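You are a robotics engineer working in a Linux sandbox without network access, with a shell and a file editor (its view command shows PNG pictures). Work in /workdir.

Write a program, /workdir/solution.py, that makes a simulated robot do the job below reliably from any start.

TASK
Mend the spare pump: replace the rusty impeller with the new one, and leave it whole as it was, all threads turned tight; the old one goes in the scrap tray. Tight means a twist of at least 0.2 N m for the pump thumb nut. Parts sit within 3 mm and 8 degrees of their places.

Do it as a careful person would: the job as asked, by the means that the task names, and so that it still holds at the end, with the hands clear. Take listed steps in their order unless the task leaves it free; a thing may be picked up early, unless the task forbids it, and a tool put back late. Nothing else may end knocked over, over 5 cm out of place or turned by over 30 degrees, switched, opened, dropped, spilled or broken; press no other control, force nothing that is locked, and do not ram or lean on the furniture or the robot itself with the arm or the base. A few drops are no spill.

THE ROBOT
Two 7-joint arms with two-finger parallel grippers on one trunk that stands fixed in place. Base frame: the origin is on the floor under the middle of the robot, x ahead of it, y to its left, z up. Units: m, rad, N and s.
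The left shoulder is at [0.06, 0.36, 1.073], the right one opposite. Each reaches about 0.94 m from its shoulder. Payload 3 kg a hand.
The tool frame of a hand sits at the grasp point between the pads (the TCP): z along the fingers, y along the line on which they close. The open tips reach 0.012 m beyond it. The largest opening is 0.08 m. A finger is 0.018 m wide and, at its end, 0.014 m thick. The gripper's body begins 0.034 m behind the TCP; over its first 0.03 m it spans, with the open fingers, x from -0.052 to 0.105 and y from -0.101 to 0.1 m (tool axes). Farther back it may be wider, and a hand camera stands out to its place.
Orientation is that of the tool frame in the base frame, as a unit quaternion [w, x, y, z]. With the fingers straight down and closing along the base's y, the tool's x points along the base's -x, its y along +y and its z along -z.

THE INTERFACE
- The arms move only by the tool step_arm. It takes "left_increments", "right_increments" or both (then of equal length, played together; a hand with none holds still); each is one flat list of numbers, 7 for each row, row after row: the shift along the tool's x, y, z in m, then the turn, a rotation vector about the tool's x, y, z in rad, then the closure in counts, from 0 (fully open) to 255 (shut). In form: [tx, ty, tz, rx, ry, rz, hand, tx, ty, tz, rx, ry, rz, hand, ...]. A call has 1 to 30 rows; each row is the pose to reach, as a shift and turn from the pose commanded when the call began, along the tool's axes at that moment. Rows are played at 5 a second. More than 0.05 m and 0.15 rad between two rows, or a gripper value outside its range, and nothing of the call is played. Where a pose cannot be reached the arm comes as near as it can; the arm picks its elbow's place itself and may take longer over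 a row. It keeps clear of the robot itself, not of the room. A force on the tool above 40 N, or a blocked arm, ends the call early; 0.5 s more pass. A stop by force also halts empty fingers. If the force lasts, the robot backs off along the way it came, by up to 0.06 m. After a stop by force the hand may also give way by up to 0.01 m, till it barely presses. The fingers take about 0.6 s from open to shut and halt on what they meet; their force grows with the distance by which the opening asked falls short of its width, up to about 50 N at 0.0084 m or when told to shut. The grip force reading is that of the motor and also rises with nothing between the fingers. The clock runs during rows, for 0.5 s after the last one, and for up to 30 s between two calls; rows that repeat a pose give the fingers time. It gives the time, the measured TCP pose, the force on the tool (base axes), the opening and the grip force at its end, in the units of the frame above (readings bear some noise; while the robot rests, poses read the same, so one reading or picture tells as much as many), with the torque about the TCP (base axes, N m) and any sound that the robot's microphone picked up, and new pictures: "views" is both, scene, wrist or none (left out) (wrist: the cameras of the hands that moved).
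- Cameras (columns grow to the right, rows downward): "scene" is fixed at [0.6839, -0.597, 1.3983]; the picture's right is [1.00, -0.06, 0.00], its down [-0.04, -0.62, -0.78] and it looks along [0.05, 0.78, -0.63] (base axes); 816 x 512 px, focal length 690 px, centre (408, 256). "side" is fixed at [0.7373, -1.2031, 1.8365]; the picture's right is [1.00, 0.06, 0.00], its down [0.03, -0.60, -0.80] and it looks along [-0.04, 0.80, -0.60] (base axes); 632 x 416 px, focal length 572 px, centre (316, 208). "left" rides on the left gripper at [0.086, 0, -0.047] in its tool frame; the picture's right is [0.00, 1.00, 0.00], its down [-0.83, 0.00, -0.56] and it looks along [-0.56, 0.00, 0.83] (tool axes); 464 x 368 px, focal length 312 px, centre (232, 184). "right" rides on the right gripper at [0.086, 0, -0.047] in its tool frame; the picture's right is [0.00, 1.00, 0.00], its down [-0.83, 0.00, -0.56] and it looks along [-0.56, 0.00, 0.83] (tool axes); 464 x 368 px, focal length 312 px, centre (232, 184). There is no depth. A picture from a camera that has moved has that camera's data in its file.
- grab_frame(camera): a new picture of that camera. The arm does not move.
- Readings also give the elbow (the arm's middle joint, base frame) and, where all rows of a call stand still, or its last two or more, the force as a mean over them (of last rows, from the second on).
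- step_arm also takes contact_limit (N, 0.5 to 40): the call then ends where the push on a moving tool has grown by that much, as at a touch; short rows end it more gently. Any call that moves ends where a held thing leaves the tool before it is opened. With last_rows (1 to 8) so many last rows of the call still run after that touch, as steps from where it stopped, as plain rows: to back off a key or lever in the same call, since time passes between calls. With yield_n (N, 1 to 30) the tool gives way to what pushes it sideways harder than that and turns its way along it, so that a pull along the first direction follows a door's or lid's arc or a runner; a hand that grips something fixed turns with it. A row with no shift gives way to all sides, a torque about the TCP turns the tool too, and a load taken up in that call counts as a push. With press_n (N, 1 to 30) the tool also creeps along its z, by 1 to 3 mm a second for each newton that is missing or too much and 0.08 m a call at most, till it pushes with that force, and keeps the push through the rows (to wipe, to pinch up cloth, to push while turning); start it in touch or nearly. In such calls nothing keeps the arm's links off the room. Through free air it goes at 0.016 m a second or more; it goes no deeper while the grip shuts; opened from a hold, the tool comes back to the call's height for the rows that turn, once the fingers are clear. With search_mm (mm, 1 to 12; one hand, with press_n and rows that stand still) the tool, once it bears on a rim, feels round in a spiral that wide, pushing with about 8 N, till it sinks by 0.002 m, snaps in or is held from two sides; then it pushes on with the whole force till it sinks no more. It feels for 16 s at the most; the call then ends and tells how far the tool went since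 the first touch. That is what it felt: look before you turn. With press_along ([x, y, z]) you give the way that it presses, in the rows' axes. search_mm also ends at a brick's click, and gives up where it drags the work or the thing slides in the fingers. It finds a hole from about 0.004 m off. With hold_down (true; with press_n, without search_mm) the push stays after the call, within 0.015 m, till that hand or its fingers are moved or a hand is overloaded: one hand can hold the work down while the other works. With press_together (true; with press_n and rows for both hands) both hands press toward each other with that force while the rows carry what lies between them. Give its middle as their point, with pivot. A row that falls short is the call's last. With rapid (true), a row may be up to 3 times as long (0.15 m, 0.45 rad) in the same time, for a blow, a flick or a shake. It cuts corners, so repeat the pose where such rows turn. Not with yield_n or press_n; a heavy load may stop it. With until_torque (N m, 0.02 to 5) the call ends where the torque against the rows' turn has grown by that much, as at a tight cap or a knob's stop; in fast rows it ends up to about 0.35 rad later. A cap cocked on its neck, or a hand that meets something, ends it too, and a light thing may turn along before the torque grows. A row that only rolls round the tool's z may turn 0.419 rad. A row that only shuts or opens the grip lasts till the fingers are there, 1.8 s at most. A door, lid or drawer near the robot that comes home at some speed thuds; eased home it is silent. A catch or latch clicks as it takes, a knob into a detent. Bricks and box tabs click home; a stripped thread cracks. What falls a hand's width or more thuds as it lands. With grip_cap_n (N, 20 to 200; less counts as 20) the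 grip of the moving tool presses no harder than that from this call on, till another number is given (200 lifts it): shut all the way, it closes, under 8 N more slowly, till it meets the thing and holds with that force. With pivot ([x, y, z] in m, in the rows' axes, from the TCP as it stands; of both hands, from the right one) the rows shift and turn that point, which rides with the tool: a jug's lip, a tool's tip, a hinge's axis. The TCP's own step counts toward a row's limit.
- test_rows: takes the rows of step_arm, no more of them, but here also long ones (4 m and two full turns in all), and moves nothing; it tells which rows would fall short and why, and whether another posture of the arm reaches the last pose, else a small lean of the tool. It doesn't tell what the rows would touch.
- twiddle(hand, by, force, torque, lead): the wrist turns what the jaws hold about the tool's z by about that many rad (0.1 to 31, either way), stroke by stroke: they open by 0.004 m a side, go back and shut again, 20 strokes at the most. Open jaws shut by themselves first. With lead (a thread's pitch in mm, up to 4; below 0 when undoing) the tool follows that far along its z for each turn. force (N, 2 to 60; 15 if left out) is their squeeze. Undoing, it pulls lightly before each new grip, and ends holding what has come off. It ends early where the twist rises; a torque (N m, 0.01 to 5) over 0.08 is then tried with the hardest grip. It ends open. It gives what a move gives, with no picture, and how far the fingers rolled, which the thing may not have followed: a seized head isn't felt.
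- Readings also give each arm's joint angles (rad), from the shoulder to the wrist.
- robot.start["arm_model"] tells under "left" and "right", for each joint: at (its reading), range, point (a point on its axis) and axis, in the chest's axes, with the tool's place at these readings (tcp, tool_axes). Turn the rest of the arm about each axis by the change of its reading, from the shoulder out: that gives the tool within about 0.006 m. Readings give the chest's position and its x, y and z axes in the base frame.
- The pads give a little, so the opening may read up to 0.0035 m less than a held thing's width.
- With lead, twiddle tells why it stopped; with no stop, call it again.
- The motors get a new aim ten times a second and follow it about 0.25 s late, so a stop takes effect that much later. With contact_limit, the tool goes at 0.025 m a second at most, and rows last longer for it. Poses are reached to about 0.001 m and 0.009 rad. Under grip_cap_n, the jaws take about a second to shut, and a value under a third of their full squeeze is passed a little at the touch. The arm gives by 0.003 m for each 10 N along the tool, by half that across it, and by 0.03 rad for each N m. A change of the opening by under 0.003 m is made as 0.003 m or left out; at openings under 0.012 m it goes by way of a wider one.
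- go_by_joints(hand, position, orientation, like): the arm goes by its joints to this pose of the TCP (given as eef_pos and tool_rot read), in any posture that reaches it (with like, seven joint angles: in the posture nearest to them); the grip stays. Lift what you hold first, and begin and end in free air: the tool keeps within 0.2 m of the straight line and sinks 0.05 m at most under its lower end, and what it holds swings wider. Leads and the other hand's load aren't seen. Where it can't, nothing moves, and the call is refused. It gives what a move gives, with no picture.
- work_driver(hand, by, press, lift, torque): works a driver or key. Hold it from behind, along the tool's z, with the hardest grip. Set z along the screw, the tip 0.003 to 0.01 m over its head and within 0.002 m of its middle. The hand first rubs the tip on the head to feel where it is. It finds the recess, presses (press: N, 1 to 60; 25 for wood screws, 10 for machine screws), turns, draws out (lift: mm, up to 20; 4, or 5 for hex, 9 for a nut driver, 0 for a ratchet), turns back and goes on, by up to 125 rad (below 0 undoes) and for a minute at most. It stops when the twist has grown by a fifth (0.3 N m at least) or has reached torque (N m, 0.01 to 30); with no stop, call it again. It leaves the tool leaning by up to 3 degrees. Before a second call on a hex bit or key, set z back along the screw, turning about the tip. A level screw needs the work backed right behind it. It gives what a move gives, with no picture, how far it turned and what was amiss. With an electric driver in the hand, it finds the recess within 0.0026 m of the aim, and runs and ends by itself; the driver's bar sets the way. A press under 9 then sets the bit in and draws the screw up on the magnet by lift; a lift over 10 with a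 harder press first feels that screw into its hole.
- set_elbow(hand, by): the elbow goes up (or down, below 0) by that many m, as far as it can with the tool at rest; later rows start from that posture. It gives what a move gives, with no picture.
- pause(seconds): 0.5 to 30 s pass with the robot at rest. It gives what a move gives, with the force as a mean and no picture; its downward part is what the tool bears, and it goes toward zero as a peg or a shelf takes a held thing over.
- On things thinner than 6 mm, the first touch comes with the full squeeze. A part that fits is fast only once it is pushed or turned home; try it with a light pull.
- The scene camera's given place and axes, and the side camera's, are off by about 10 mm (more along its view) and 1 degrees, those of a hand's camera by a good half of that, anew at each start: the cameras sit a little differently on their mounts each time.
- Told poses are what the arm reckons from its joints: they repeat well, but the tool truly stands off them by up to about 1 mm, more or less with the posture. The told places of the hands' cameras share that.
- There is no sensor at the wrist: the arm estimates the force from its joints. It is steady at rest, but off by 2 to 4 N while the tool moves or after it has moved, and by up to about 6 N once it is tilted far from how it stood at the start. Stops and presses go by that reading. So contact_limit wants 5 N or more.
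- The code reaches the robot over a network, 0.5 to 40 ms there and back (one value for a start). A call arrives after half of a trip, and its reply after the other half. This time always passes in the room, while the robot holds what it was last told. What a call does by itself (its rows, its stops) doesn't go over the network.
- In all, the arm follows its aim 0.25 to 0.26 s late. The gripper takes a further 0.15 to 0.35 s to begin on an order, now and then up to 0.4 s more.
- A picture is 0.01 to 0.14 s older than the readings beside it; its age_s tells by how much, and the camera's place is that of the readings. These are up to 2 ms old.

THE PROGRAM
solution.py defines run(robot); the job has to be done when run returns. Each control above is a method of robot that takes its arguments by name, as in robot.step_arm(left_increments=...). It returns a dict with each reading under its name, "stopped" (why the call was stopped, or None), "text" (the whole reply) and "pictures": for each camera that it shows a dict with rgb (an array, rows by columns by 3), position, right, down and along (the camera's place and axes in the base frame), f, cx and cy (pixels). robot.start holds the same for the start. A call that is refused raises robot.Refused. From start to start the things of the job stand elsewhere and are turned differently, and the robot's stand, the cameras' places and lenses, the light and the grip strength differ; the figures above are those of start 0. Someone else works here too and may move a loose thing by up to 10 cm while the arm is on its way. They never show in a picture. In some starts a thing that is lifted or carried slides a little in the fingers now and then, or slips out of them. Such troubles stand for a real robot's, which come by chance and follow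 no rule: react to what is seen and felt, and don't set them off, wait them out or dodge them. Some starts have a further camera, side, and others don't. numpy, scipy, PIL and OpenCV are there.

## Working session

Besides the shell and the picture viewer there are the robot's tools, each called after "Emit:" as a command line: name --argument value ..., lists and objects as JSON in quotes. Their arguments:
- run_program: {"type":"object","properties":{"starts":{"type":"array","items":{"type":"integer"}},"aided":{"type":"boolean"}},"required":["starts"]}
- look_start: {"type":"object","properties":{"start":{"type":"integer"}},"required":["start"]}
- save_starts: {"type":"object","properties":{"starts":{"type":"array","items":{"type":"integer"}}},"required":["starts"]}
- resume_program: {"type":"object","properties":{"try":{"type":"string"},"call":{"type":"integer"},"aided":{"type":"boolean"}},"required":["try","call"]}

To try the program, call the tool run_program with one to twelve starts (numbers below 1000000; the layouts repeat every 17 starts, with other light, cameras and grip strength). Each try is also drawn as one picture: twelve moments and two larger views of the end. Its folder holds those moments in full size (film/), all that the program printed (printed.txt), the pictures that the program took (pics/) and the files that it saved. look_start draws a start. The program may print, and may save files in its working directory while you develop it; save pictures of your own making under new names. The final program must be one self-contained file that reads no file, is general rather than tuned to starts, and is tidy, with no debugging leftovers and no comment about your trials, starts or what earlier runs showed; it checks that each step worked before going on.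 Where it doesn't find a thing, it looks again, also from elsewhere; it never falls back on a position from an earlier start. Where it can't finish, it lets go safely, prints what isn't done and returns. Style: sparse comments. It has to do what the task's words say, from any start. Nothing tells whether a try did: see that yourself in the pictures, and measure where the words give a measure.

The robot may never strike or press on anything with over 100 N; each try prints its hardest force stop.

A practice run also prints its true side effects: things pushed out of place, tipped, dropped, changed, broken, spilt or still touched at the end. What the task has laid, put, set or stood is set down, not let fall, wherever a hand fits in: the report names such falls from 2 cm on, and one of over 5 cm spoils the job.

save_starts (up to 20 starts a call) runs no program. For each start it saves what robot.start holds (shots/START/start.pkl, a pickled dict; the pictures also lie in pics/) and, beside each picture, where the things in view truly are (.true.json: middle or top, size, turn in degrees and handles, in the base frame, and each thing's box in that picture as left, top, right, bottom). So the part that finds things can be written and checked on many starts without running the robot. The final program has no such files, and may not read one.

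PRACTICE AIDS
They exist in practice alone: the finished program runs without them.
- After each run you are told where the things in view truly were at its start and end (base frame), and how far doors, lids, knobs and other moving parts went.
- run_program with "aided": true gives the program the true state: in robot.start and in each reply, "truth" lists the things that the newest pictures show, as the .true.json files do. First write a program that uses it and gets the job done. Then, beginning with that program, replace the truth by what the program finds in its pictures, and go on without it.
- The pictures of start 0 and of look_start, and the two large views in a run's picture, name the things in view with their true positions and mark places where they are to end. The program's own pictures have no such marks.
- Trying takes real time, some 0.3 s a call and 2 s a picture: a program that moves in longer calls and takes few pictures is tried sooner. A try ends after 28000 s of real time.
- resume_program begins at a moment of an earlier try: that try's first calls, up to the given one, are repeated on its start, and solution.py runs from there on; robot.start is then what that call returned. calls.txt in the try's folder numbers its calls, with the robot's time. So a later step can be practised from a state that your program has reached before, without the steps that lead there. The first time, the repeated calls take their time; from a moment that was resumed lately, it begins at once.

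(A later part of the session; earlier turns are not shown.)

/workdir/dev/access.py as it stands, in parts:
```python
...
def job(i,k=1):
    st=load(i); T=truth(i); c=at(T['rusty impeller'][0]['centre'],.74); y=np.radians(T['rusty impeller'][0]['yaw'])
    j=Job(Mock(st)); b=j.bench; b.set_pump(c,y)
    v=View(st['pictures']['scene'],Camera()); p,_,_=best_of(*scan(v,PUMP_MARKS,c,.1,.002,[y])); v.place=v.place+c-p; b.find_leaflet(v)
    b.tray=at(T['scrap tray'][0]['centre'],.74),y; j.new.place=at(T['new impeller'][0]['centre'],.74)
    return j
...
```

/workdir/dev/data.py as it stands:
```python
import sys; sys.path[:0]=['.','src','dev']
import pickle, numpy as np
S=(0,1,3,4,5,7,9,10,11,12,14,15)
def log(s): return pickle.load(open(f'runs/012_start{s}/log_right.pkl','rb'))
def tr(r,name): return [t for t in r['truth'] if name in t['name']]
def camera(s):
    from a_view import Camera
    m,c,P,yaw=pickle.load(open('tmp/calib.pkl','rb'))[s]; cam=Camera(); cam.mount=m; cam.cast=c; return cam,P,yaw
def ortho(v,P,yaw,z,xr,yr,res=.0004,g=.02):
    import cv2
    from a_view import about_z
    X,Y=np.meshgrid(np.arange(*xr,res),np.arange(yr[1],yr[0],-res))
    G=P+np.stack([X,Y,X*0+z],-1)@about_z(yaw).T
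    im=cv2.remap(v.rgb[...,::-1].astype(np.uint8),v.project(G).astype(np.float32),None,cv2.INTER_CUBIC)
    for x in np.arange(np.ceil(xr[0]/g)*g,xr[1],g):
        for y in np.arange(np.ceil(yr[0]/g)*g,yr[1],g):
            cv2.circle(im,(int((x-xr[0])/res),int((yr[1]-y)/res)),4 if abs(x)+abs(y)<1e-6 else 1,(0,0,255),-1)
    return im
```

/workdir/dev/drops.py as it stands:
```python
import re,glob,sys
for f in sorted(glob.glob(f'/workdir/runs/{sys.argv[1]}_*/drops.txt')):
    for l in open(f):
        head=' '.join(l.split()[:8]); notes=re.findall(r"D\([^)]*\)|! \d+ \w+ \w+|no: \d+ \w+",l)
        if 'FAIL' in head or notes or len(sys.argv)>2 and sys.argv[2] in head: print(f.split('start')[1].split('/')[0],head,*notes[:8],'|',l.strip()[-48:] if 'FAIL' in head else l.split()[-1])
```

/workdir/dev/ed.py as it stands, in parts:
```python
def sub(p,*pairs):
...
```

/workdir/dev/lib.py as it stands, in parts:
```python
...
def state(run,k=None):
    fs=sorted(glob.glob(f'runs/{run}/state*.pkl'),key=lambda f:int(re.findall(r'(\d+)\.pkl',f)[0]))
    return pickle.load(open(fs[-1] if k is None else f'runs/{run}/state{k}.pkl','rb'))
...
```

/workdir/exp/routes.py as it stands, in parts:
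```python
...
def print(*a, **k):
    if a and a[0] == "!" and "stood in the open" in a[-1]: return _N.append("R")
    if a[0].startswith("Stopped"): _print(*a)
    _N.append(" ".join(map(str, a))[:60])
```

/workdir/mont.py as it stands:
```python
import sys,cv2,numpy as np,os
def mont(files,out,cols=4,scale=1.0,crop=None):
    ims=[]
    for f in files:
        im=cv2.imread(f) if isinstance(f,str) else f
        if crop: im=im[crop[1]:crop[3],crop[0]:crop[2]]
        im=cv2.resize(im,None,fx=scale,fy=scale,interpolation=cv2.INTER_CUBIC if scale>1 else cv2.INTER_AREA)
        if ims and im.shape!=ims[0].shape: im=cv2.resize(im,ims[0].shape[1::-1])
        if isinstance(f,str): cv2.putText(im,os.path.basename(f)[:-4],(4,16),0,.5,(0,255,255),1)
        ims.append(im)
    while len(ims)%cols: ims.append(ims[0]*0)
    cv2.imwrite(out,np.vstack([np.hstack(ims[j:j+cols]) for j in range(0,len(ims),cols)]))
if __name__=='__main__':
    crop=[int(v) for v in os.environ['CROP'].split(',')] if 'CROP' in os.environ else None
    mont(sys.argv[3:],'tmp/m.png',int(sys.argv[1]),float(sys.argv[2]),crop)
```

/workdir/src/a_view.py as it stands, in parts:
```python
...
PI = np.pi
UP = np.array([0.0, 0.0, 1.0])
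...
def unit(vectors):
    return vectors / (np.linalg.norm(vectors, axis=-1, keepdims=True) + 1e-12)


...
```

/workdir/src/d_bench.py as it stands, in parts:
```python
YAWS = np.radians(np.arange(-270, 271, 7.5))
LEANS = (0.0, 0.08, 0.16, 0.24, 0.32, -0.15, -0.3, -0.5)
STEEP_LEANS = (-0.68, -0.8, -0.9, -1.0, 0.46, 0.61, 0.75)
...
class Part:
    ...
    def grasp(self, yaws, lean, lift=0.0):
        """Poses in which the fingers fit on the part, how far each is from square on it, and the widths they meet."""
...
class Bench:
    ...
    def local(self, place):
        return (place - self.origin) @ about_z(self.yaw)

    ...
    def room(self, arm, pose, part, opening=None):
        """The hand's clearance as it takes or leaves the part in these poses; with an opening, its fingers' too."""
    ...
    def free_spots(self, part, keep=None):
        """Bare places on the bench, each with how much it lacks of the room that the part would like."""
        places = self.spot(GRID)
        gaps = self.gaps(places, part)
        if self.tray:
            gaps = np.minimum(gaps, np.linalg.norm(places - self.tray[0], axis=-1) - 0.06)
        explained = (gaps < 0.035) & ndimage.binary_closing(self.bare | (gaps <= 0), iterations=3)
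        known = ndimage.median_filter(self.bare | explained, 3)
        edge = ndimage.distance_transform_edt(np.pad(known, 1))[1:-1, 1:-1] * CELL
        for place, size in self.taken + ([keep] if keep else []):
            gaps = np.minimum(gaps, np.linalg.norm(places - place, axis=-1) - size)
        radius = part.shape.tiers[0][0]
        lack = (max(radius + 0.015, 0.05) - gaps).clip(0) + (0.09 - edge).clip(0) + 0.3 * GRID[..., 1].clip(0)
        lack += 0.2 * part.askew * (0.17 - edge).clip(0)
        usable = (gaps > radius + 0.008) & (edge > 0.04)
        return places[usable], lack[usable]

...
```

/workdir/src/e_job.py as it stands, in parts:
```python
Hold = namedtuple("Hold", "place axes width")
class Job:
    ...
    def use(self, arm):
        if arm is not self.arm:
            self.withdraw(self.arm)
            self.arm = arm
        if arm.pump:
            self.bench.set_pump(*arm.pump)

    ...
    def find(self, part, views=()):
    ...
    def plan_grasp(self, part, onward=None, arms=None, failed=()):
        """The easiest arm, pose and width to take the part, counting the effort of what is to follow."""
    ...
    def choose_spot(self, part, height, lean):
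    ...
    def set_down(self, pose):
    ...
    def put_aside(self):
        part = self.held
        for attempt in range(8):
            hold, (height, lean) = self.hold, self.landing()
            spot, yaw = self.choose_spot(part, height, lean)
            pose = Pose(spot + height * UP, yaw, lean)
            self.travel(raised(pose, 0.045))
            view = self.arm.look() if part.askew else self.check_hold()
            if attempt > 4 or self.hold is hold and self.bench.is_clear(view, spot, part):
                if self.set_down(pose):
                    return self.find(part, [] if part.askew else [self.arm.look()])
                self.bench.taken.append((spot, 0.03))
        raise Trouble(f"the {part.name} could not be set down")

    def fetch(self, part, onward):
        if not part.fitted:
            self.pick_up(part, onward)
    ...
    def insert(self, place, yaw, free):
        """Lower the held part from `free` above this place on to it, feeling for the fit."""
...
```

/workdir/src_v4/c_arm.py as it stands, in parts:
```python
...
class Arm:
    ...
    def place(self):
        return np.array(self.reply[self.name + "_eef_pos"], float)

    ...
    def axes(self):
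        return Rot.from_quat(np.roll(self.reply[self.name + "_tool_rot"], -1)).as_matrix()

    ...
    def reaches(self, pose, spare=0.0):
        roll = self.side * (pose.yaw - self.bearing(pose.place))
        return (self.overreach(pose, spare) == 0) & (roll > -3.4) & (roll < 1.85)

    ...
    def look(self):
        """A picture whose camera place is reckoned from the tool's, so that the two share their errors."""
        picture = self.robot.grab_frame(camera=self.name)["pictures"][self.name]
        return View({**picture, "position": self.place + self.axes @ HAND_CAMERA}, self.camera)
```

```bash
cd /workdir && python3 dev/drops.py 031 | grep FAIL; ls runs | grep 031; cat runs/031_start9/drops.txt | tail -3 | cut -c1-2500; ls runs/031_start9 | head -20; ls runs/031_start9/pics | wc -l
```

```text
11 657 s2 out 83,-8,84 -> 1500,-643,-726 t90 FAIL | ] e [ 0.2 -0   657 pic right #### drop 657 floor
12 395 s2 out 87,31,71 -> 52,131,15 t90 FAIL ! 403 drag_out Cornered | humb  403 no hand can get at the third thumb nut
12 593 s1 in -50,-29,91 -> -417,-266,-686 t180 FAIL |  e [-1.2 -0.   593 pic right #### drop 593 floor
12 676 s2 out 108,25,68 -> 80,139,16 t125 FAIL ! 684 drag_out Cornered | humb  684 no hand can get at the first thumb nut
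14 668 s2 in 45,25,99 -> 65,-10,13 t180 FAIL ! 676 drag_out Cornered | humb  676 no hand can get at the third thumb nut
14 689 s2 in 15,46,92 -> 55,9,25 t83 FAIL ! 705 drag_out Cornered | humb 705 no hand can get at the second thumb nut
16 260 s2 in 24,31,100 -> 44,8,68 t0 FAIL ! 277 put_aside Lost ! 311 drag_out Cornered | humb  311 no hand can get at the third thumb nut
5 737 s2 in 0,58,92 -> 46,78,8 t0 FAIL ! 745 drag_out Cornered | humb  745 no hand can get at the third thumb nut
6 174 s2 out 100,-4,65 -> -1562,-1778,-726 t90 FAIL |  e [-0.6 -0.   174 pic right #### drop 174 floor
6 432 s2 in 16,48,94 -> 79,78,7 t180 FAIL ! 440 drag_out Cornered | humb 440 no hand can get at the second thumb nut
6 560 s2 in 0,58,95 -> 32,100,11 t43 FAIL ! 568 drag_out Cornered | humb  568 no hand can get at the first thumb nut
9 180 s2 in 28,28,100 -> 448,-70,13 t90 FAIL ! 314 find Trouble | ot found') 314 the third thumb nut was not found
9 663 s2 out 71,-1,88 -> 200,-115,14 t90 FAIL | e second thumb nut could not be put in its place
031_start1
031_start11
031_start12
031_start14
031_start16
031_start5
031_start6
031_start9
569 s1 in -61,-44,93 -> -47,-91,7 t180 ok > pick_up second thumb nut   557 t889.0 r step n3 [ 0.5755 -0.0735  0.8065] e [-0.2  0.   558 pic right = see second thumb nut True [ 0.5764 -0.0739  0.7409] y180.0   559 t890.0 r step n2 [ 0.5767 -0.0737  0.791 ] e [ 0.3  0.   560 t892.9 r step n12 contact_limit=6 [ 0.5759 -0.074   0.   561 pic right = is_there True [(0.98, [-0.9, -0.4, 0.4])]   562 t894.0 r step n1 grip_cap_n=200 [ 0.5759 -0.0739  0.75 = grip True [(0.98, [-0.9, -0.4, 0.4])]   563 t895.3 r step n4 [ 0.5762 -0.0743  0.7714] e [-0.2 -0.   564 t896.9 r step n5 [ 0.5776 -0.0741  0.8006] e [-0.2 -0.   565 t899.1 r step n8 [ 0.6933 -0.0554  0.849 ] e [-0.2 -0.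   566 t900.0 r step n1 [ 0.6933 -0.0554  0.849 ] e [-0.2 -0.   567 t901.5 r paus n1 seconds=1.0 [ 0.6933 -0.0554  0.849 ]   568 t903.7 r step n8 [ 0.6933 -0.0558  1.0406] e [-0.3 -0.   569 pic right #### drop > find second thumb nut   570 t905.6 r step n7 [ 0.673  -0.0263  0.8684] e [-0.2  0.   571 pic right   572 t907.4 r step n6 [ 0.6627 -0.071   0.8676] e [ 0.7 -0.   573 pic right   574 t909.1 r step n6 [ 0.7035 -0.0891  0.8675] e [ 0.4 -0.   575 pic right   576 t910.9 r step n6 [ 0.7283 -0.0513  0.8683] e [-0.1  0.   577 pic right = circle 0.83 [ 0.6705 -0.0989  0.755 ] t180 T[-0.6 -0.1 -0. > pick_up second thumb nut   578 t918.1 r step n12 [ 0.6705 -0.0983  0.8066] e [-0.1  0   579 t921.0 r set_ n1 hand=right by=0.3 [ 0.6708 -0.0992  0   580 pic right = is_there True [(0.58, [0.2, -0.1, 0.3])]   581 t921.9 r step n2 [ 0.6702 -0.0986  0.7921] e [-0.4  0.   582 t924.8 r step n12 contact_limit=6 [ 0.6706 -0.0984  0.   583 t925.9 r step n1 grip_cap_n=200 [ 0.6705 -0.0986  0.75 = grip True [(0.58, [0.2, -0.1, 0.3])]   584 t927.2 r step n4 [ 0.67   -0.0988  0.771 ] e [-0.6  0. R R > put_aside second thumb nut   585 t938.8 r step n23 [ 0.5761 -0.0744  0.7997] e [-0.5 -0   586 t939.8 r set_ n1 hand=right by=0.3 [ 0.5762 -0.0746  0   587 pic right > set_down second thumb nut   588 t941.0 r step n3 [ 0.5757 -0.074   0.779 ] e [-0.9  0.   589 t943.3 r step n9 contact_limit=6 [ 0.5766 -0.0742  0.7   590 t945.8 r step n8 [ 0.5771 -0.0742  0.7545] e [0.5 0.1    591 t946.7 r step n1 [ 0.5774 -0.0742  0.7548] e [0.8 0.1    592 t948.2 r step n4 [ 0.5762 -0.0739  0.8037] e [-0.4  0. = set_down True [(0.58, [0.2, -0.1, 0.3])] > find second thumb nut   593 t950.2 r step n5 [ 0.551  -0.0352  0.868 ] e [-0.1  0.   594 pic right   595 t951.9 r step n6 [ 0.5433 -0.0802  0.8674] e [ 0.   0.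   596 pic right   597 t95
628 s1 out -108,-110,44 -> -84,-77,8 t0 ok > pick_up second thumb nut   616 t990.2 r step n8 [ 0.5761 -0.0702  0.8067] e [0.6 0.1    617 pic right = see second thumb nut True [ 0.576  -0.0699  0.7408] y0.0 t   618 t991.2 r step n2 [ 0.5758 -0.0695  0.7913] e [-0.2  0.   619 t994.1 r step n12 contact_limit=6 [ 0.5764 -0.0694  0.   620 pic right = is_there True [(0.98, [-0.9, -0.4, 0.3])]   621 t995.2 r step n1 grip_cap_n=200 [ 0.5762 -0.0694  0.75 = grip True [(0.98, [-0.9, -0.4, 0.3])]   622 t996.6 r step n4 [ 0.5758 -0.0695  0.7718] e [-0.2  0.   623 t1003.5 r step n30 [ 0.7114 -0.0524  0.846 ] e [0.2 0.   624 t1005.9 r step n9 [ 0.6131 -0.0685  0.7997] e [-0.  -0   625 t1006.8 r step n1 [ 0.6132 -0.0684  0.7999] e [ 0.1 -0   626 t1008.3 r paus n1 seconds=1.0 [ 0.6132 -0.0684  0.7999   627 t1011.9 r step n15 [ 0.6132 -0.0686  1.0401] e [-0.3 -   628 pic right #### drop > find second thumb nut   629 t1013.8 r step n7 [ 0.5922 -0.0409  0.868 ] e [ 0.1 -0   630 pic right   631 t1015.6 r step n6 [ 0.5828 -0.0846  0.8675] e [ 0.3 -0   632 pic right   633 t1017.3 r step n6 [ 0.6243 -0.1017  0.8681] e [-0.  -0   634 pic right   635 t1019.1 r step n6 [ 0.6482 -0.0634  0.8675] e [ 0.1 -0   636 pic right = circle 0.98 [ 0.6545 -0.0622  0.7406] t1 T[-0.3  0.2 -0.1] > pick_up second thumb nut   637 t1025.3 r step n12 [ 0.6547 -0.0613  0.8067] e [0.2 0.   638 pic right = see second thumb nut True [ 0.6542 -0.0621  0.7408] y-180.   639 t1026.3 r step n2 [ 0.6543 -0.0618  0.7911] e [ 0.1  0   640 t1029.2 r step n12 contact_limit=6 [ 0.6537 -0.0622  0   641 pic right = is_there True [(0.97, [-0.6, -1.0, 0.4])]   642 t1030.3 r step n1 grip_cap_n=200 [ 0.6539 -0.0621  0.7 = grip True [(0.97, [-0.6, -1.0, 0.4])]   643 t1031.6 r step n4 [ 0.6537 -0.0624  0.7709]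 e [-0.5 -0 > put_aside second thumb nut   644 t1033.8 r step n7 [ 0.5976 -0.0534  0.8014] e [-0.2 -0   645 pic right = hold [-0.2 -0.  15.3] lean-0.002 [(0.85, [-0.7, -0.8, 0.5] > set_down second thumb nut   646 t1034.9 r step n3 [ 0.5986 -0.053   0.7803] e [ 0.8  0   647 t1037.7 r step n12 contact_limit=6 [ 0.5978 -0.0535  0   648 t1038.6 r step n1 [ 0.5977 -0.0536  0.7559] e [-0.1 -0   649 t1040.0 r step n4 [ 0.5979 -0.0532  0.8063] e [ 0.1 -0 = set_down True [(0.28, [1.3, 0.5, -0.7])]   650 pic right > find second thumb nut = see second thumb nut True [ 0.598  -0.0534  0.7407] y-180. 28
663 s2 out 71,-1,88 -> 200,-115,14 t90 FAIL > pick_up second thumb nut   651 t1043.7 r step n3 [ 0.5985 -0.0533  0.8075] e [ 0.5  0   652 pic right = see second thumb nut True [ 0.5978 -0.0534  0.7408] y-180.   653 t1044.6 r step n2 [ 0.5973 -0.0539  0.7937] e [-0.5 -0   654 t1047.5 r step n12 contact_limit=6 [ 0.5983 -0.0536  0   655 pic right = is_there True [(0.93, [-0.9, -0.7, 0.4])]   656 t1048.5 r step n1 grip_cap_n=200 [ 0.5982 -0.0537  0.7 = grip True [(0.93, [-0.9, -0.7, 0.4])]   657 t1049.8 r step n4 [ 0.5984 -0.0535  0.7729] e [ 0.6 -0   658 t1053.7 r step n16 [ 0.7991 -0.0295  0.8528] e [-0.4     659 t1055.4 r step n5 [ 0.8176 -0.118   0.8456] e [ 0.6  0   660 t1056.5 r step n1 [ 0.8176 -0.1184  0.8456] e [ 0.6  0   661 t1058.0 r paus n1 seconds=1.0 [ 0.8176 -0.1184  0.8455   662 t1060.2 r step n8 [ 0.7792 -0.13    1.041 ] e [-0.3  0   663 pic right #### drop > find second thumb nut   664 t1062.0 r step n6 [ 0.7927 -0.0908  0.8717] e [ 0.7 -0   665 pic right   666 t1063.7 r step n6 [ 0.7841 -0.1293  0.8687] e [-0.1 -0   667 pic right   668 t1065.7 r step n6 [ 0.8127 -0.156   0.873 ] e [-0.  -0   669 pic right   670 t1067.4 r step n6 [ 0.8048 -0.1334  0.8923] e [ 0.1  0   671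 pic right = circle 0.43 [ 0.8405 -0.1015  0.7837] t117 T[ -19.3 -185.3   672 t1070.6 r step n2 [ 0.8016 -0.1103  0.8826] e [-0.4  0   673 pic right   674 t1072.3 r step n6 [ 0.8018 -0.1052  0.8881] e [ 0.6 -0   675 pic right   676 t1074.1 r step n6 [ 0.803  -0.1144  0.8935] e [ 0.5 -0   677 pic right   678 t1075.8 r step n6 [ 0.8063 -0.122   0.8871] e [-0.8  0   679 pic right = circle 0.29 [ 0.7681 -0.2065  0.7433] t71 T[ 59.2 -76.4      680 t1080.4 r step n6 [ 0.7992 -0.1244  0.9511] e [ 0.7 -0   681 pic right   682 t1082.5 r step n7 [ 0.8179 -0.2526  0.8673] e [-0.4 -0   683 pic right   684 t1084.3 r step n6 [ 0.793  -0.2898  0.8682] e [ 0.3 -0   685 pic right   686 t1086.0 r step n6 [ 0.8247 -0.3212  0.8677] e [-0.2  0   687 pic right   688 t1087.8 r step n6 [ 0.8414 -0.2969  0.8778] e [-0.1 -0   689 pic right = circle 0.81 [ 0.8345 -0.2926  0.7542] t90 T[-0.6 -0.4 -0.2 > pick_up second thumb nut   690 t1092.3 r step n7 [ 0.8245 -0.2882  0.8069] e [-0.3  0   691 t1093.2 r set_ n1 hand=right by=0.3 [ 0.8245 -0.2881     692 pic right = is_there True [(0.72, [-0.4, -1.2, -0.0])]   693 t1094.2 r step n2 [ 0.8252 -0.2879  0.7915] e [ 0.4  0   694 t1097.1 r step n12 contact_limit=6 [ 0.8246 -0.289   0   695 t1098.2 r step n1 grip_cap_n=200 [ 0.8246 -0.2889  0.7 = grip True [(0
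calls.txt
drops.txt
film
film.png
log.txt
pics
printed.txt
solution.py
state0.pkl
state1.pkl
state2.pkl
state3.pkl
state4.pkl
518
```

```bash
cd /workdir && tail -1 runs/031_start9/drops.txt | sed 's/   \([0-9]\{3\} \)/\n\1/g; s/ = /\n= /g; s/ > /\n> /g' | grep -v " pic " | sed -n 18,140p | cut -c1-110
```

```text
666 t1063.7 r step n6 [ 0.7841 -0.1293  0.8687] e [-0.1 -0
668 t1065.7 r step n6 [ 0.8127 -0.156   0.873 ] e [-0.  -0
670 t1067.4 r step n6 [ 0.8048 -0.1334  0.8923] e [ 0.1  0
= circle 0.43 [ 0.8405 -0.1015  0.7837] t117 T[ -19.3 -185.3
672 t1070.6 r step n2 [ 0.8016 -0.1103  0.8826] e [-0.4  0
674 t1072.3 r step n6 [ 0.8018 -0.1052  0.8881] e [ 0.6 -0
676 t1074.1 r step n6 [ 0.803  -0.1144  0.8935] e [ 0.5 -0
678 t1075.8 r step n6 [ 0.8063 -0.122   0.8871] e [-0.8  0
= circle 0.29 [ 0.7681 -0.2065  0.7433] t71 T[ 59.2 -76.4   
680 t1080.4 r step n6 [ 0.7992 -0.1244  0.9511] e [ 0.7 -0
682 t1082.5 r step n7 [ 0.8179 -0.2526  0.8673] e [-0.4 -0
684 t1084.3 r step n6 [ 0.793  -0.2898  0.8682] e [ 0.3 -0
686 t1086.0 r step n6 [ 0.8247 -0.3212  0.8677] e [-0.2  0
688 t1087.8 r step n6 [ 0.8414 -0.2969  0.8778] e [-0.1 -0
= circle 0.81 [ 0.8345 -0.2926  0.7542] t90 T[-0.6 -0.4 -0.2
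> pick_up second thumb nut
690 t1092.3 r step n7 [ 0.8245 -0.2882  0.8069] e [-0.3  0
691 t1093.2 r set_ n1 hand=right by=0.3 [ 0.8245 -0.2881  
= is_there True [(0.72, [-0.4, -1.2, -0.0])]
693 t1094.2 r step n2 [ 0.8252 -0.2879  0.7915] e [ 0.4  0
694 t1097.1 r step n12 contact_limit=6 [ 0.8246 -0.289   0
695 t1098.2 r step n1 grip_cap_n=200 [ 0.8246 -0.2889  0.7
= grip True [(0.72, [-0.4, -1.2, -0.0])]
696 t1099.5 r step n4 [ 0.8249 -0.2885  0.7719] e [ 0.1 -0 R R
> put_aside second thumb nut
697 t1102.3 r step n10 [ 0.8102 -0.1802  0.8023] e [0.3 0.
> set_down second thumb nut
699 t1103.4 r step n3 [ 0.8099 -0.1809  0.7812] e [ 0.  -0
700 t1106.2 r step n12 contact_limit=6 [ 0.8097 -0.1808  0
701 t1108.7 r step n8 [ 0.8097 -0.1808  0.7563] e [-0.2 -0
702 t1109.6 r step n1 [ 0.8097 -0.1808  0.7563] e [-0.2 -0
703 t1110.9 r step n4 [ 0.8094 -0.1807  0.8061] e [-0.5 -0
= set_down True [(0.72, [-0.4, -1.2, -0.0])]
> find second thumb nut
704 t1112.8 r step n7 [ 0.8246 -0.1904  0.878 ] e [-0.2 -0
706 t1114.6 r step n6 [ 0.812  -0.2162  0.8678] e [ 0.3  0
708 t1116.3 r step n6 [ 0.7755 -0.1897  0.8678] e [ 0.  -0
710 t1118.1 r step n6 [ 0.7957 -0.1492  0.8678] e [-0.   0
= circle 0.89 [ 0.8165 -0.1845  0.7537] t90 T[-0.3 -0.4 -0.6
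> pick_up second thumb nut
712 t1125.7 r step n10 [ 0.8066 -0.1807  0.812 ] e [0.2 1.
= is_there True [(0.75, [0.1, -0.5, -0.1])]
714 t1126.8 r step n2 [ 0.8058 -0.1817  0.7967] e [-0.6  0
715 t1129.7 r step n12 contact_limit=6 [ 0.8061 -0.1817  0
716 t1130.8 r step n1 grip_cap_n=200 [ 0.8061 -0.1817  0.7
= grip True [(0.75, [0.1, -0.5, -0.1])]
717 t1132.1 r step n4 [ 0.8062 -0.1826  0.7767] e [-0.2 -0 R R
> put_aside second thumb nut
718 t1134.9 r step n7 [ 0.8097 -0.1818  0.8068] e [-0.2 -1
> set_down second thumb nut
720 t1136.8 r step n3 [ 0.8102 -0.1799  0.7866] e [ 0.3  0
721 t1139.8 r step n12 contact_limit=6 [ 0.81   -0.1804  0
722 t1142.3 r step n8 [ 0.81   -0.1804  0.762 ] e [ 0.1  0
723 t1143.2 r step n1 [ 0.81   -0.1804  0.762 ] e [ 0.1  0
724 t1144.5 r step n4 [ 0.8097 -0.1801  0.8114] e [-0.2  0
= set_down True [(0.75, [0.1, -0.5, -0.1])]
> find second thumb nut
725 t1146.4 r step n7 [ 0.8252 -0.1904  0.8774] e [ 0.6  0
727 t1148.2 r step n6 [ 0.8105 -0.2177  0.8678] e [-0.9  0
729 t1150.0 r step n6 [ 0.7756 -0.1915  0.8685] e [ 0.4 -0
731 t1151.8 r step n6 [ 0.7958 -0.1504  0.8671] e [ 0.2  0
= circle 0.87 [ 0.8171 -0.1821  0.7544] t90 T[ 0.2  0.3 -0.4
> pick_up second thumb nut
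733 t1156.7 r step n10 [ 0.8075 -0.1802  0.8124] e [ 0.6 -
= is_there True [(0.67, [0.5, 0.1, 0.1])]
735 t1157.8 r step n2 [ 0.8062 -0.1796  0.7975] e [-0.7 -0
736 t1160.7 r step n12 contact_limit=6 [ 0.8073 -0.1793  0
737 t1161.8 r step n1 grip_cap_n=200 [ 0.8074 -0.1793  0.7
= grip True [(0.67, [0.5, 0.1, 0.1])]
738 t1163.1 r step n4 [ 0.8074 -0.1792  0.7774] e [ 0.5  0 R R
> put_aside second thumb nut
739 t1165.1 r step n7 [ 0.8104 -0.1808  0.807 ] e [ 0.5 -0
> set_down second thumb nut
741 t1166.2 r step n3 [ 0.8099 -0.1801  0.7872] e [0.  0.4
742 t1169.1 r step n12 contact_limit=6 [ 0.8103 -0.1801  0
743 t1171.4 r step n8 [ 0.8103 -0.1801  0.7626] e [ 0.4  0
744 t1172.3 r step n1 [ 0.8103 -0.1801  0.7626] e [ 0.4  0
745 t1173.6 r step n4 [ 0.8102 -0.1804  0.8127] e [0.3 0.1
= set_down True [(0.67, [0.5, 0.1, 0.1])]
> find second thumb nut
746 t1175.5 r step n7 [ 0.8251 -0.191   0.8778] e [ 0.3  0
748 t1177.3 r step n6 [ 0.8114 -0.2176  0.8682] e [-0.3  0
750 t1179.0 r step n6 [ 0.7752 -0.1906  0.8678] e [-0.3  0
752 t1180.8 r step n6 [ 0.7952 -0.1509  0.8674] e [-0.6 -0
= circle 0.87 [ 0.8196 -0.1741  0.754 ] t90 T[-0.4  0.2  0. 
> pick_up second thumb nut
754 t1186.2 r step n12 [ 0.8095 -0.172   0.8114] e [ 0.  -
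= is_there True [(0.8, [0.4, -0.3, 0.3])]
756 t1187.1 r step n2 [ 0.81   -0.171   0.7966] e [0.5 0.4
757 t1190.0 r step n12 contact_limit=6 [ 0.8095 -0.1709  0
758 t1191.1 r step n1 grip_cap_n=200 [ 0.8095 -0.1713  0.7
= grip True [(0.8, [0.4, -0.3, 0.3])]
759 t1192.4 r step n4 [ 0.8098 -0.1713  0.777 ] e [0.3 0.1 R R
> put_aside second thumb nut
760 t1194.2 r step n6 [ 0.8101 -0.1805  0.8073] e [0.2 0. 
> set_down second thumb nut
762 t1195.4 r step n3 [ 0.8103 -0.1806  0.7872] e [ 0.4 -0
763 t1198.3 r step n12 contact_limit=6 [ 0.8103 -0.1807  0
764 t1200.6 r step n8 [ 0.8102 -0.1806  0.7621] e [ 0.3 -0
765 t1201.7 r step n1 [ 0.8102 -0.1806  0.7621] e [ 0.3 -0
766 t1203.0 r step n4 [ 0.8101 -0.1808  0.8117] e [ 0.2 -0
= set_down True [(0.8, [0.4, -0.3, 0.3])]
> find second thumb nut
767 t1205.0 r step n7 [ 0.8253 -0.1915  0.878 ] e [ 0.3 -0
769 t1206.7 r step n6 [ 0.8119 -0.2179  0.8672] e [ 0.  -0
771 t1208.5 r step n6 [ 0.7759 -0.1906  0.8681] e [0.3 0.2
773 t1210.2 r step n6 [ 0.7959 -0.1501  0.8679] e [-0.1  0
= circle 0.9 [ 0.8212 -0.168   0.7543] t91 T[ 0.1  0.1 -0.2]
> pick_up second thumb nut
775 t1215.2 r step n12 [ 0.8105 -0.166   0.8121] e [-0.5 -
= is_there True [(0.82, [0.1, -0.6, -0.1])]
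777 t1216.2 r step n2 [ 0.811  -0.1649  0.7968] e [-0.   0
778 t1219.1 r step n12 contact_limit=6 [ 0.8111 -0.1647  0
779 t1220.0 r step n1 grip_cap_n=200 [ 0.8112 -0.165   0.7
= grip True [(0.82, [0.1, -0.6, -0.1])]
780 t1221.3 r step n4 [ 0.811  -0.1649  0.7774] e [-0.   0 R R
> put_aside second thumb nut
781 t1223.4 r step n7 [ 0.8097 -0.1802  0.807 ] e [-0.2  0
> set_down second thumb nut
783 t1224.5 r step n3 [ 0.8097 -0.1801  0.7865] e [-0.2  0
784 t1227.2 r step n12 contact_limit=6 [ 0.8102 -0.1806  0
785 t1229.7 r step n8 [ 0.8102 -0.1806  0.7624] e [ 0.3 -0
786 t1231.0 r step n1 [ 0.8102 -0.1806  0.7625] e [ 0.3 -0
```

```bash
cd /workdir && cat dev/lib.py; cat dev/access.py | head -40
```

```text
import sys; sys.path[:0]=['.','src','dev']
from data import *
from mont import mont
import glob
np.set_printoptions(suppress=True,linewidth=200,legacy='1.25')
for f in sorted(glob.glob('/workdir/src/[a-y]_*.py')): exec(compile(open(f).read(),f,'exec'))
View.rgb=property(lambda v:v.maps['colour']**2)
def draw(v,E,P,A,k=2,half=None):
    im=cv2.resize(v.rgb[...,::-1].astype(np.uint8),None,fx=k,fy=k,interpolation=cv2.INTER_CUBIC)
    M=match_all(v,E,P,A,2)
    for q,w,u in zip(M[1],M[3],v.project(P+M[0]@A.T)):
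        cv2.circle(im,tuple(np.rint((u+.5)*k-.5).clip(-9,9999).astype(int).tolist()),1,(0,0,255),-1)
        if w>.1: cv2.circle(im,tuple(np.rint((q+.5)*k-.5).astype(int).tolist()),1,(0,255,0),-1)
    if half: im=cv2.getRectSubPix(im,(2*half*k,2*half*k),tuple((v.project(P+M[0].mean(0)@A.T)*k).tolist()))
    return im
def offs(v,E,P,A): return [round(float(np.median(np.r_[-misses(v,m,P,A)[m[3]>.3],0])),2) for m in (e.match(v,P,A,2) for e in E)]
import json,re,os
def pic(run,n):
    f=glob.glob(f'runs/{run}/pics/{n:03d}_*.png')[0]; d=json.load(open(f[:-4]+'.json'))
    d['rgb']=cv2.imread(f)[...,::-1]; d['name']=f[:-4].split('_')[-1]; return d
def state(run,k=None):
    fs=sorted(glob.glob(f'runs/{run}/state*.pkl'),key=lambda f:int(re.findall(r'(\d+)\.pkl',f)[0]))
    return pickle.load(open(fs[-1] if k is None else f'runs/{run}/state{k}.pkl','rb'))
def view(run,n):
    d=pic(run,n); cam=Camera()
    if d['name'] in('left','right'): vars(cam).update(state(run)['arms'][d['name']=='left']['camera'])
    return View(d,cam)
def pics(run):
    "call number -> picture dict with the camera place taken from the TCP"
    L=[l for l in open(f'runs/{run}/log.txt') if re.match(r'\s+\d+ ',l)]
    fs=[f for f in sorted(glob.glob(f'runs/{run}/pics/*.png'),key=lambda f:int(os.path.basename(f).split('_')[0])) if '/000_' not in f]
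    fs=fs[len(fs)-sum(' pic ' in l for l in L):]
    out={};k=0;last={}
    for l in L:
        w=l.split()
        if w[1]!='pic': last[w[2]]=np.array(re.search(r'\[(.*?)\]',l).group(1).split(),float); continue
        f=fs[k];k+=1; d=json.load(open(f[:-4]+'.json')); d['file']=f; d['name']=w[2]
        if w[2] in('left','right') and w[2][0] in last: d['position']=last[w[2][0]]-np.array([d[x] for x in('right','down','along')]).T@[0,.0447,.0872]
        out[int(w[0])]=d
    return out
def view(run,n,cam=None):
    d=pics(run)[n]; d['rgb']=cv2.imread(d['file'])[...,::-1]
    if cam is None:
        cam=Camera()
        if d['name'] in('left','right'): vars(cam).update(state(run)['arms'][d['name']=='left']['camera'])
    return View(d,cam)
def cases(key=None):
    out=[]
    for f in sorted(glob.glob('runs/017_*/cases.pkl')):
        C=pickle.load(open(f,'rb'))
        for i,c in enumerate(C):
            c['run']=run=f.split('/')[1]; c['before']=C[:i]; c['ns']=[n for n in pics(run) if c['calls'][0]<n<=c['calls'][1]]
            if key in(None,c['key']): out.append(c)
    return out
def grid(ims,cols,f='tmp/m.png'):
    ims=ims+[ims[0]*0]*(-len(ims)%cols)
    cv2.imwrite(f,np.vstack([np.hstack(ims[i:i+cols]) for i in range(0,len(ims),cols)]))
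def case_bench(c):
    st=state(c['run'],1)
    nuts=[Part(f'n{k}',NUT,s) for k,s in enumerate(STUDS)]; P=dict(cover=Part('c',COVER),rusty=Part('r',RUSTY),new=Part('w',NEW,fitted=False))
    b=Bench(nuts+list(P.values())); vars(b).update(st['bench']); b.set_pump(*st['arms'][c['arm']=='left']['pump']); P['new'].place=st['parts'][5]['place']
    k=len(re.findall('> unscrew',open(f"runs/{c['run']}/log.txt").read().split(f"\n  {c['calls'][0]} t")[0]))
    for n in nuts[:k]: n.place=None
    i=0
    for o in c['before']:
        p=P.get(o['key'])
        if p is None: p=nuts[i]; i+=1
        p.place=np.array(o['truth']['centre'])-UP*p.shape.tiers[-1][1]/2
    return b,P.get(c['key']) or nuts[k-1]
def run_bench(run,k,arm):
    st=state(run,k)
    P=[Part(f'nut{k}',NUT,s) for k,s in enumerate(STUDS)]+[Part('cover',COVER),Part('rusty',RUSTY),Part('new',NEW,fitted=False)]
    for p,v in zip(P,st['parts']): vars(p).update(v)
    b=Bench(P); vars(b).update(st['bench']); b.set_pump(*st['arms'][arm=='left']['pump'])
    return b
from lib import *
from mock import Mock, load, truth
import time
def job(i,k=1):
    st=load(i); T=truth(i); c=at(T['rusty impeller'][0]['centre'],.74); y=np.radians(T['rusty impeller'][0]['yaw'])
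    j=Job(Mock(st)); b=j.bench; b.set_pump(c,y)
    v=View(st['pictures']['scene'],Camera()); p,_,_=best_of(*scan(v,PUMP_MARKS,c,.1,.002,[y])); v.place=v.place+c-p; b.find_leaflet(v)
    b.tray=at(T['scrap tray'][0]['centre'],.74),y; j.new.place=at(T['new impeller'][0]['centre'],.74)
    return j
if __name__=='__main__':
    rng=np.random.default_rng(int(sys.argv[1])); J=[job(i) for i in range(17)]; out=[]; t=time.time()
    while time.time()-t<float(sys.argv[2]):
        i=rng.integers(17); j=J[i]; b=j.bench; b.set_pump(b.origin,b.yaw); k=rng.integers(3); n=j.nuts[k]
        for q in j.nuts[:k]: q.place=None
        loc=np.array([rng.uniform(-.13,.15),rng.uniform(-.11,.13),0]); P=b.spot(loc)
        g=b.gaps(P+.01*UP,n,.008)
        if not .0135<g<.05: continue
        z=.006*(b.gaps(P+.001*UP,n)<1e-6); kind=rng.choice([0,90,180])
        n.axes=Rot.from_rotvec(np.radians(kind)*heading(rng.uniform(0,7))).as_matrix(); n.place=P+UP*(z+{0:.0105,90:.0134,180:.0045}[kind])-.0105*n.axes[:,2]
        try: a,p,w=j.plan_grasp(n); r=(a.name,p.yaw-b.yaw,p.lean,float(n.grasp(p.yaw,p.lean)[1]))
        except Trouble: r=None
        out.append((i,k,loc,kind,g,r))
    pickle.dump(out,open(f'tmp/acc{sys.argv[1]}.pkl','wb'))
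```

View /workdir/runs/031_start9/film.png

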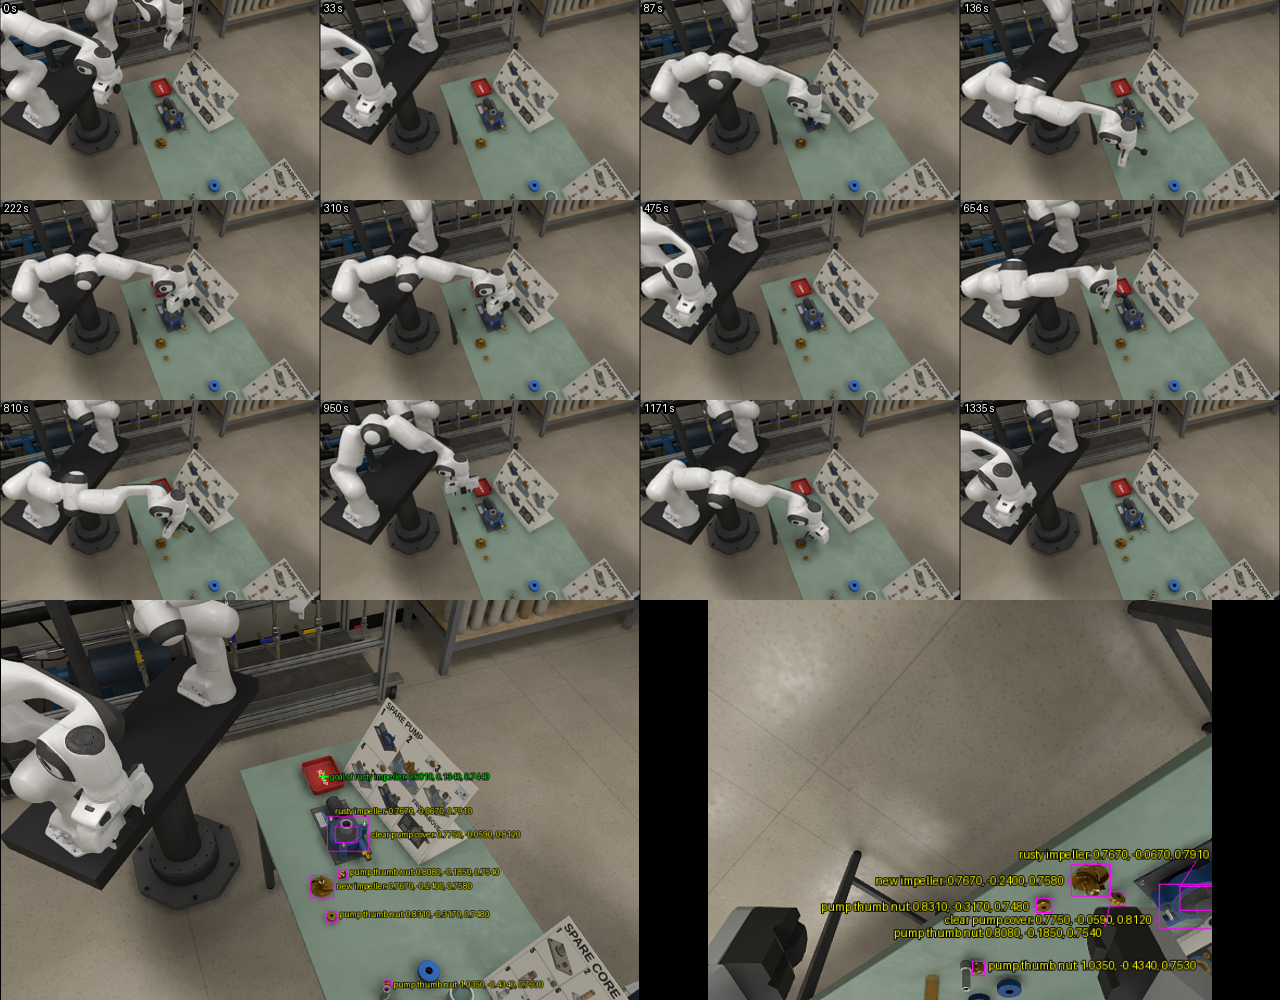

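```bash
cd /workdir && cat > tmp/r9.py <<'EOF'
import sys; sys.path.insert(0,'dev')
from access import *
j=job(9); st=state('031_start9',4)
for p,v in zip(j.bench.parts,st['parts']): vars(p).update(v)
vars(j.bench).update(st['bench']); b=j.bench
print([(p.name,p.place.round(3)) for p in b.parts])
n=j.nuts[1]; j.nuts[2].place=None
ax=unit(np.array([-0.0104,0.0028,0])); n.axes=Rot.from_rotvec(PI/2*np.cross(UP,ax)).as_matrix(); n.place=np.array([.8165,-.1845,.7537])
a,p,w=j.plan_grasp(n); print(a.name,p,w)
for arm in j.arms:
  for lean in LEANS+STEEP_LEANS:
    poses,skew,widths=n.grasp(YAWS,lean,0.006)
    k=(skew<.1)&(widths>.02)
    print(arm.name,lean,np.degrees(YAWS[k]).round(),arm.reaches(poses)[k]*1,(b.room(arm,poses,n,.038)[k]*1000).round())
EOF
python3 tmp/r9.py 2>&1 | cut -c1-200 | head -20
```

```text
[('first thumb nut', array([ 0.832, -0.314,  0.741])), ('second thumb nut', array([ 0.578, -0.074,  0.741])), ('third thumb nut', array([ 0.831, -0.189,  0.741])), ('cover', array([ 0.768, -0.067,  0.
right Pose(place=array([ 0.80636103, -0.18177028,  0.76174114]), yaw=1.3089969389957472, lean=0.32) 0.015
right 0.0 [-195.  -15.  165.] [0 1 1] [0. 0. 0.]
right 0.08 [-195.  -15.  165.] [0 1 1] [0. 0. 0.]
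right 0.16 [-195.  -15.  165.] [0 1 0] [0. 0. 0.]
right 0.24 [-195.  -15.  165.] [0 1 0] [0. 0. 0.]
right 0.32 [-195.  -15.  165.] [0 1 0] [0. 0. 0.]
right -0.15 [-195.  -15.  165.] [0 0 1] [0. 0. 0.]
right -0.3 [-195.  -15.  165.] [0 0 1] [0. 0. 0.]
right -0.5 [-195.  -15.  165.] [0 0 1] [0. 0. 0.]
right -0.68 [-195.  -15.  165.] [0 0 1] [0. 0. 0.]
right -0.8 [-195.  -15.  165.] [0 0 1] [0. 0. 0.]
right -0.9 [-195.  -15.  165.] [0 0 1] [0. 0. 0.]
right -1.0 [-195.  -15.  165.] [0 0 1] [0. 0. 0.]
right 0.46 [-195.  -15.  165.] [0 1 0] [0. 0. 0.]
right 0.61 [-195.  -15.  165.] [0 1 0] [0. 0. 0.]
right 0.75 [-195.  -15.  165.] [0 1 0] [0. 0. 0.]
left 0.0 [-195.  -15.  165.] [0 0 0] [0. 0. 0.]
left 0.08 [-195.  -15.  165.] [0 0 0] [0. 0. 0.]
left 0.16 [-195.  -15.  165.] [0 0 0] [0. 0. 0.]
```

```bash
cd /workdir && python3 dev/drops.py 031 s2 | grep " s2 " | awk '{print $4,$6,$7,$8,$1}' | sort -t, -k1,1n | column -c 200
```

```text
bash: column: command not found
```

```bash
cd /workdir && python3 dev/drops.py 031 s2 | grep " s2 " | awk '{print $5,$4,$7,$8,$9}' | sort -t, -k1,1n | paste - - 
```

```text
-14,-68,72 in -34,-73,9 t0 ok	-4,48,94 in 18,33,70 t0 ok
-3,49,95 in -4,32,69 t180 ok	-3,49,95 in 23,32,70 t0 ok
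-1,58,90 in -1,57,76 t0 ok	0,58,90 in -1,57,76 t0 ok
0,58,90 in 0,58,77 t0 ok	0,58,92 in 46,78,8 t0 FAIL
0,58,95 in 32,100,11 t43 FAIL	0,59,90 in -1,58,77 t0 ok
14,47,101 out 1,58,77 t0 ok	15,46,92 in 55,9,25 t83 FAIL
16,48,94 in 79,78,7 t180 FAIL	24,31,100 in 44,8,68 t0 FAIL
28,28,100 in 448,-70,13 t90 FAIL	39,17,100 in 65,-73,7 t3 ok
45,25,99 in 65,-10,13 t180 FAIL	71,-1,88 out 200,-115,14 t90 FAIL
73,-22,88 in 128,-4,5 t180 ok	73,-23,89 out 97,-20,5 t180 ok
74,-21,89 in 95,-43,8 t0 ok	79,-1,73 in 98,-16,8 t0 ok
83,-8,84 out 1500,-643,-726 t90 FAIL	83,34,69 in 123,22,9 t0 ok
85,-33,83 out 74,-4,12 t156 ok	87,31,71 out 52,131,15 t90 FAIL
90,-36,88 out 99,-1,7 t0 ok	95,-43,76 in 102,-51,8 t0 ok
95,-47,80 out 125,54,5 t180 ok	99,-46,77 in 125,-60,13 t136 ok
100,-4,65 out -1562,-1778,-726 t90 FAIL	100,-47,76 out 87,-35,7 t0 ok
102,-55,64 in 124,-79,6 t0 ok	104,-52,57 in 85,-112,7 t0 ok
104,-52,58 out 87,-36,7 t0 ok	107,-24,58 out 97,-16,8 t0 ok
107,-28,45 out 101,-24,8 t0 ok	107,26,68 in 153,14,9 t0 ok
108,25,68 out 80,139,16 t125 FAIL	109,25,68 in 140,16,9 t0 ok
116,24,68 in 142,17,9 t0 ok	121,-70,44 out 111,-59,8 t0 ok
122,-78,44 in 141,-102,6 t0 ok	122,-79,44 out 108,-66,6 t0 ok
123,-18,64 out 107,-73,9 t0 ok	126,21,68 in 163,12,9 t0 ok
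130,-41,45 out 132,-42,8 t0 ok	131,-41,45 out 103,-21,8 t0 ok
132,-41,44 out 131,-40,8 t0 ok	191,-1,44 out 165,9,9 t0 ok
191,0,43 out 197,0,9 t0 ok	
```

```bash
cd /workdir && cat > tmp/e1.py <<'EOF'
import sys; sys.path.insert(0,'dev')
from ed import sub
sub('src/d_bench.py','''        lack += 0.2 * part.askew * (0.17 - edge).clip(0)
''','''        lack += 0.2 * part.askew * ((0.17 - edge).clip(0) + (0.12 - gaps).clip(0))
''')
sub('src/e_job.py','''                if self.set_down(pose):
                    return self.find(part, [] if part.askew else [self.arm.look()])
                self.bench.taken.append((spot, 0.03))
''','''                if self.set_down(pose):
                    self.find(part, [] if part.askew else [self.arm.look()])
                if self.held or part.askew and abs(hold.axes[1, 2]) > 0.7:
                    self.bench.taken.append((spot, 0.03))
                if not self.held:
                    return
''')
EOF
python3 tmp/e1.py; cat >> tmp/r9.py <<'EOF'
j.use(a); j.arm.pose=p; j.held=n; j.hold=Hold(np.zeros(3),np.eye(3),.015)
for k in range(3):
    s,y=j.choose_spot(n,.02,0.); print('spot',b.local(s).round(3),y); b.taken.append((s,.03))
EOF
python3 tmp/r9.py | tail -3; grep -h "Lost" runs/02[17]_*/log.txt | sort | uniq -c
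```

```text
spot [ 0.01 -0.13  0.  ] 1.3089969389957472
spot [-0.07 -0.12  0.  ] 1.0471975511965976
spot [ 0.11 -0.05  0.  ] 1.3089969389957472
      1 ! insert Lost('the cover slipped from the fingers')
      1 ! insert Lost('the first thumb nut slipped from the fingers')
      1 ! insert Lost('the new impeller slipped from the fingers')
      1 ! insert Lost('the third thumb nut slipped from the fingers')
      1 ! insert Lost('the thumb nut 2 slipped from the fingers')
      2 ! insert Lost('the thumb nut 3 slipped from the fingers')
      1 ! lift_out Lost('the rusty impeller slipped from the fingers')
      2 ! put_aside Lost('the thumb nut 1 slipped from the fingers')Traceback (most recent call last):
  File "/workdir/tmp/e1.py", line 3, in <module>
    sub('src/d_bench.py','''        lack += 0.2 * part.askew * (0.17 - edge).clip(0)
    ~~~^^^^^^^^^^^^^^^^^^^^^^^^^^^^^^^^^^^^^^^^^^^^^^^^^^^^^^^^^^^^^^^^^^^^^^^^^^^^^
    ''','''        lack += 0.2 * part.askew * ((0.17 - edge).clip(0) + (0.12 - gaps).clip(0))
    ^^^^^^^^^^^^^^^^^^^^^^^^^^^^^^^^^^^^^^^^^^^^^^^^^^^^^^^^^^^^^^^^^^^^^^^^^^^^^^^^^^^^^^^^^
    ''')
    ^^^^
  File "/workdir/dev/ed.py", line 2, in sub
    p='/workdir/src/'+p; s=open(p).read()
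                           ~~~~^^^
FileNotFoundError: [Errno 2] No such file or directory: '/workdir/src/src/d_bench.py'
```

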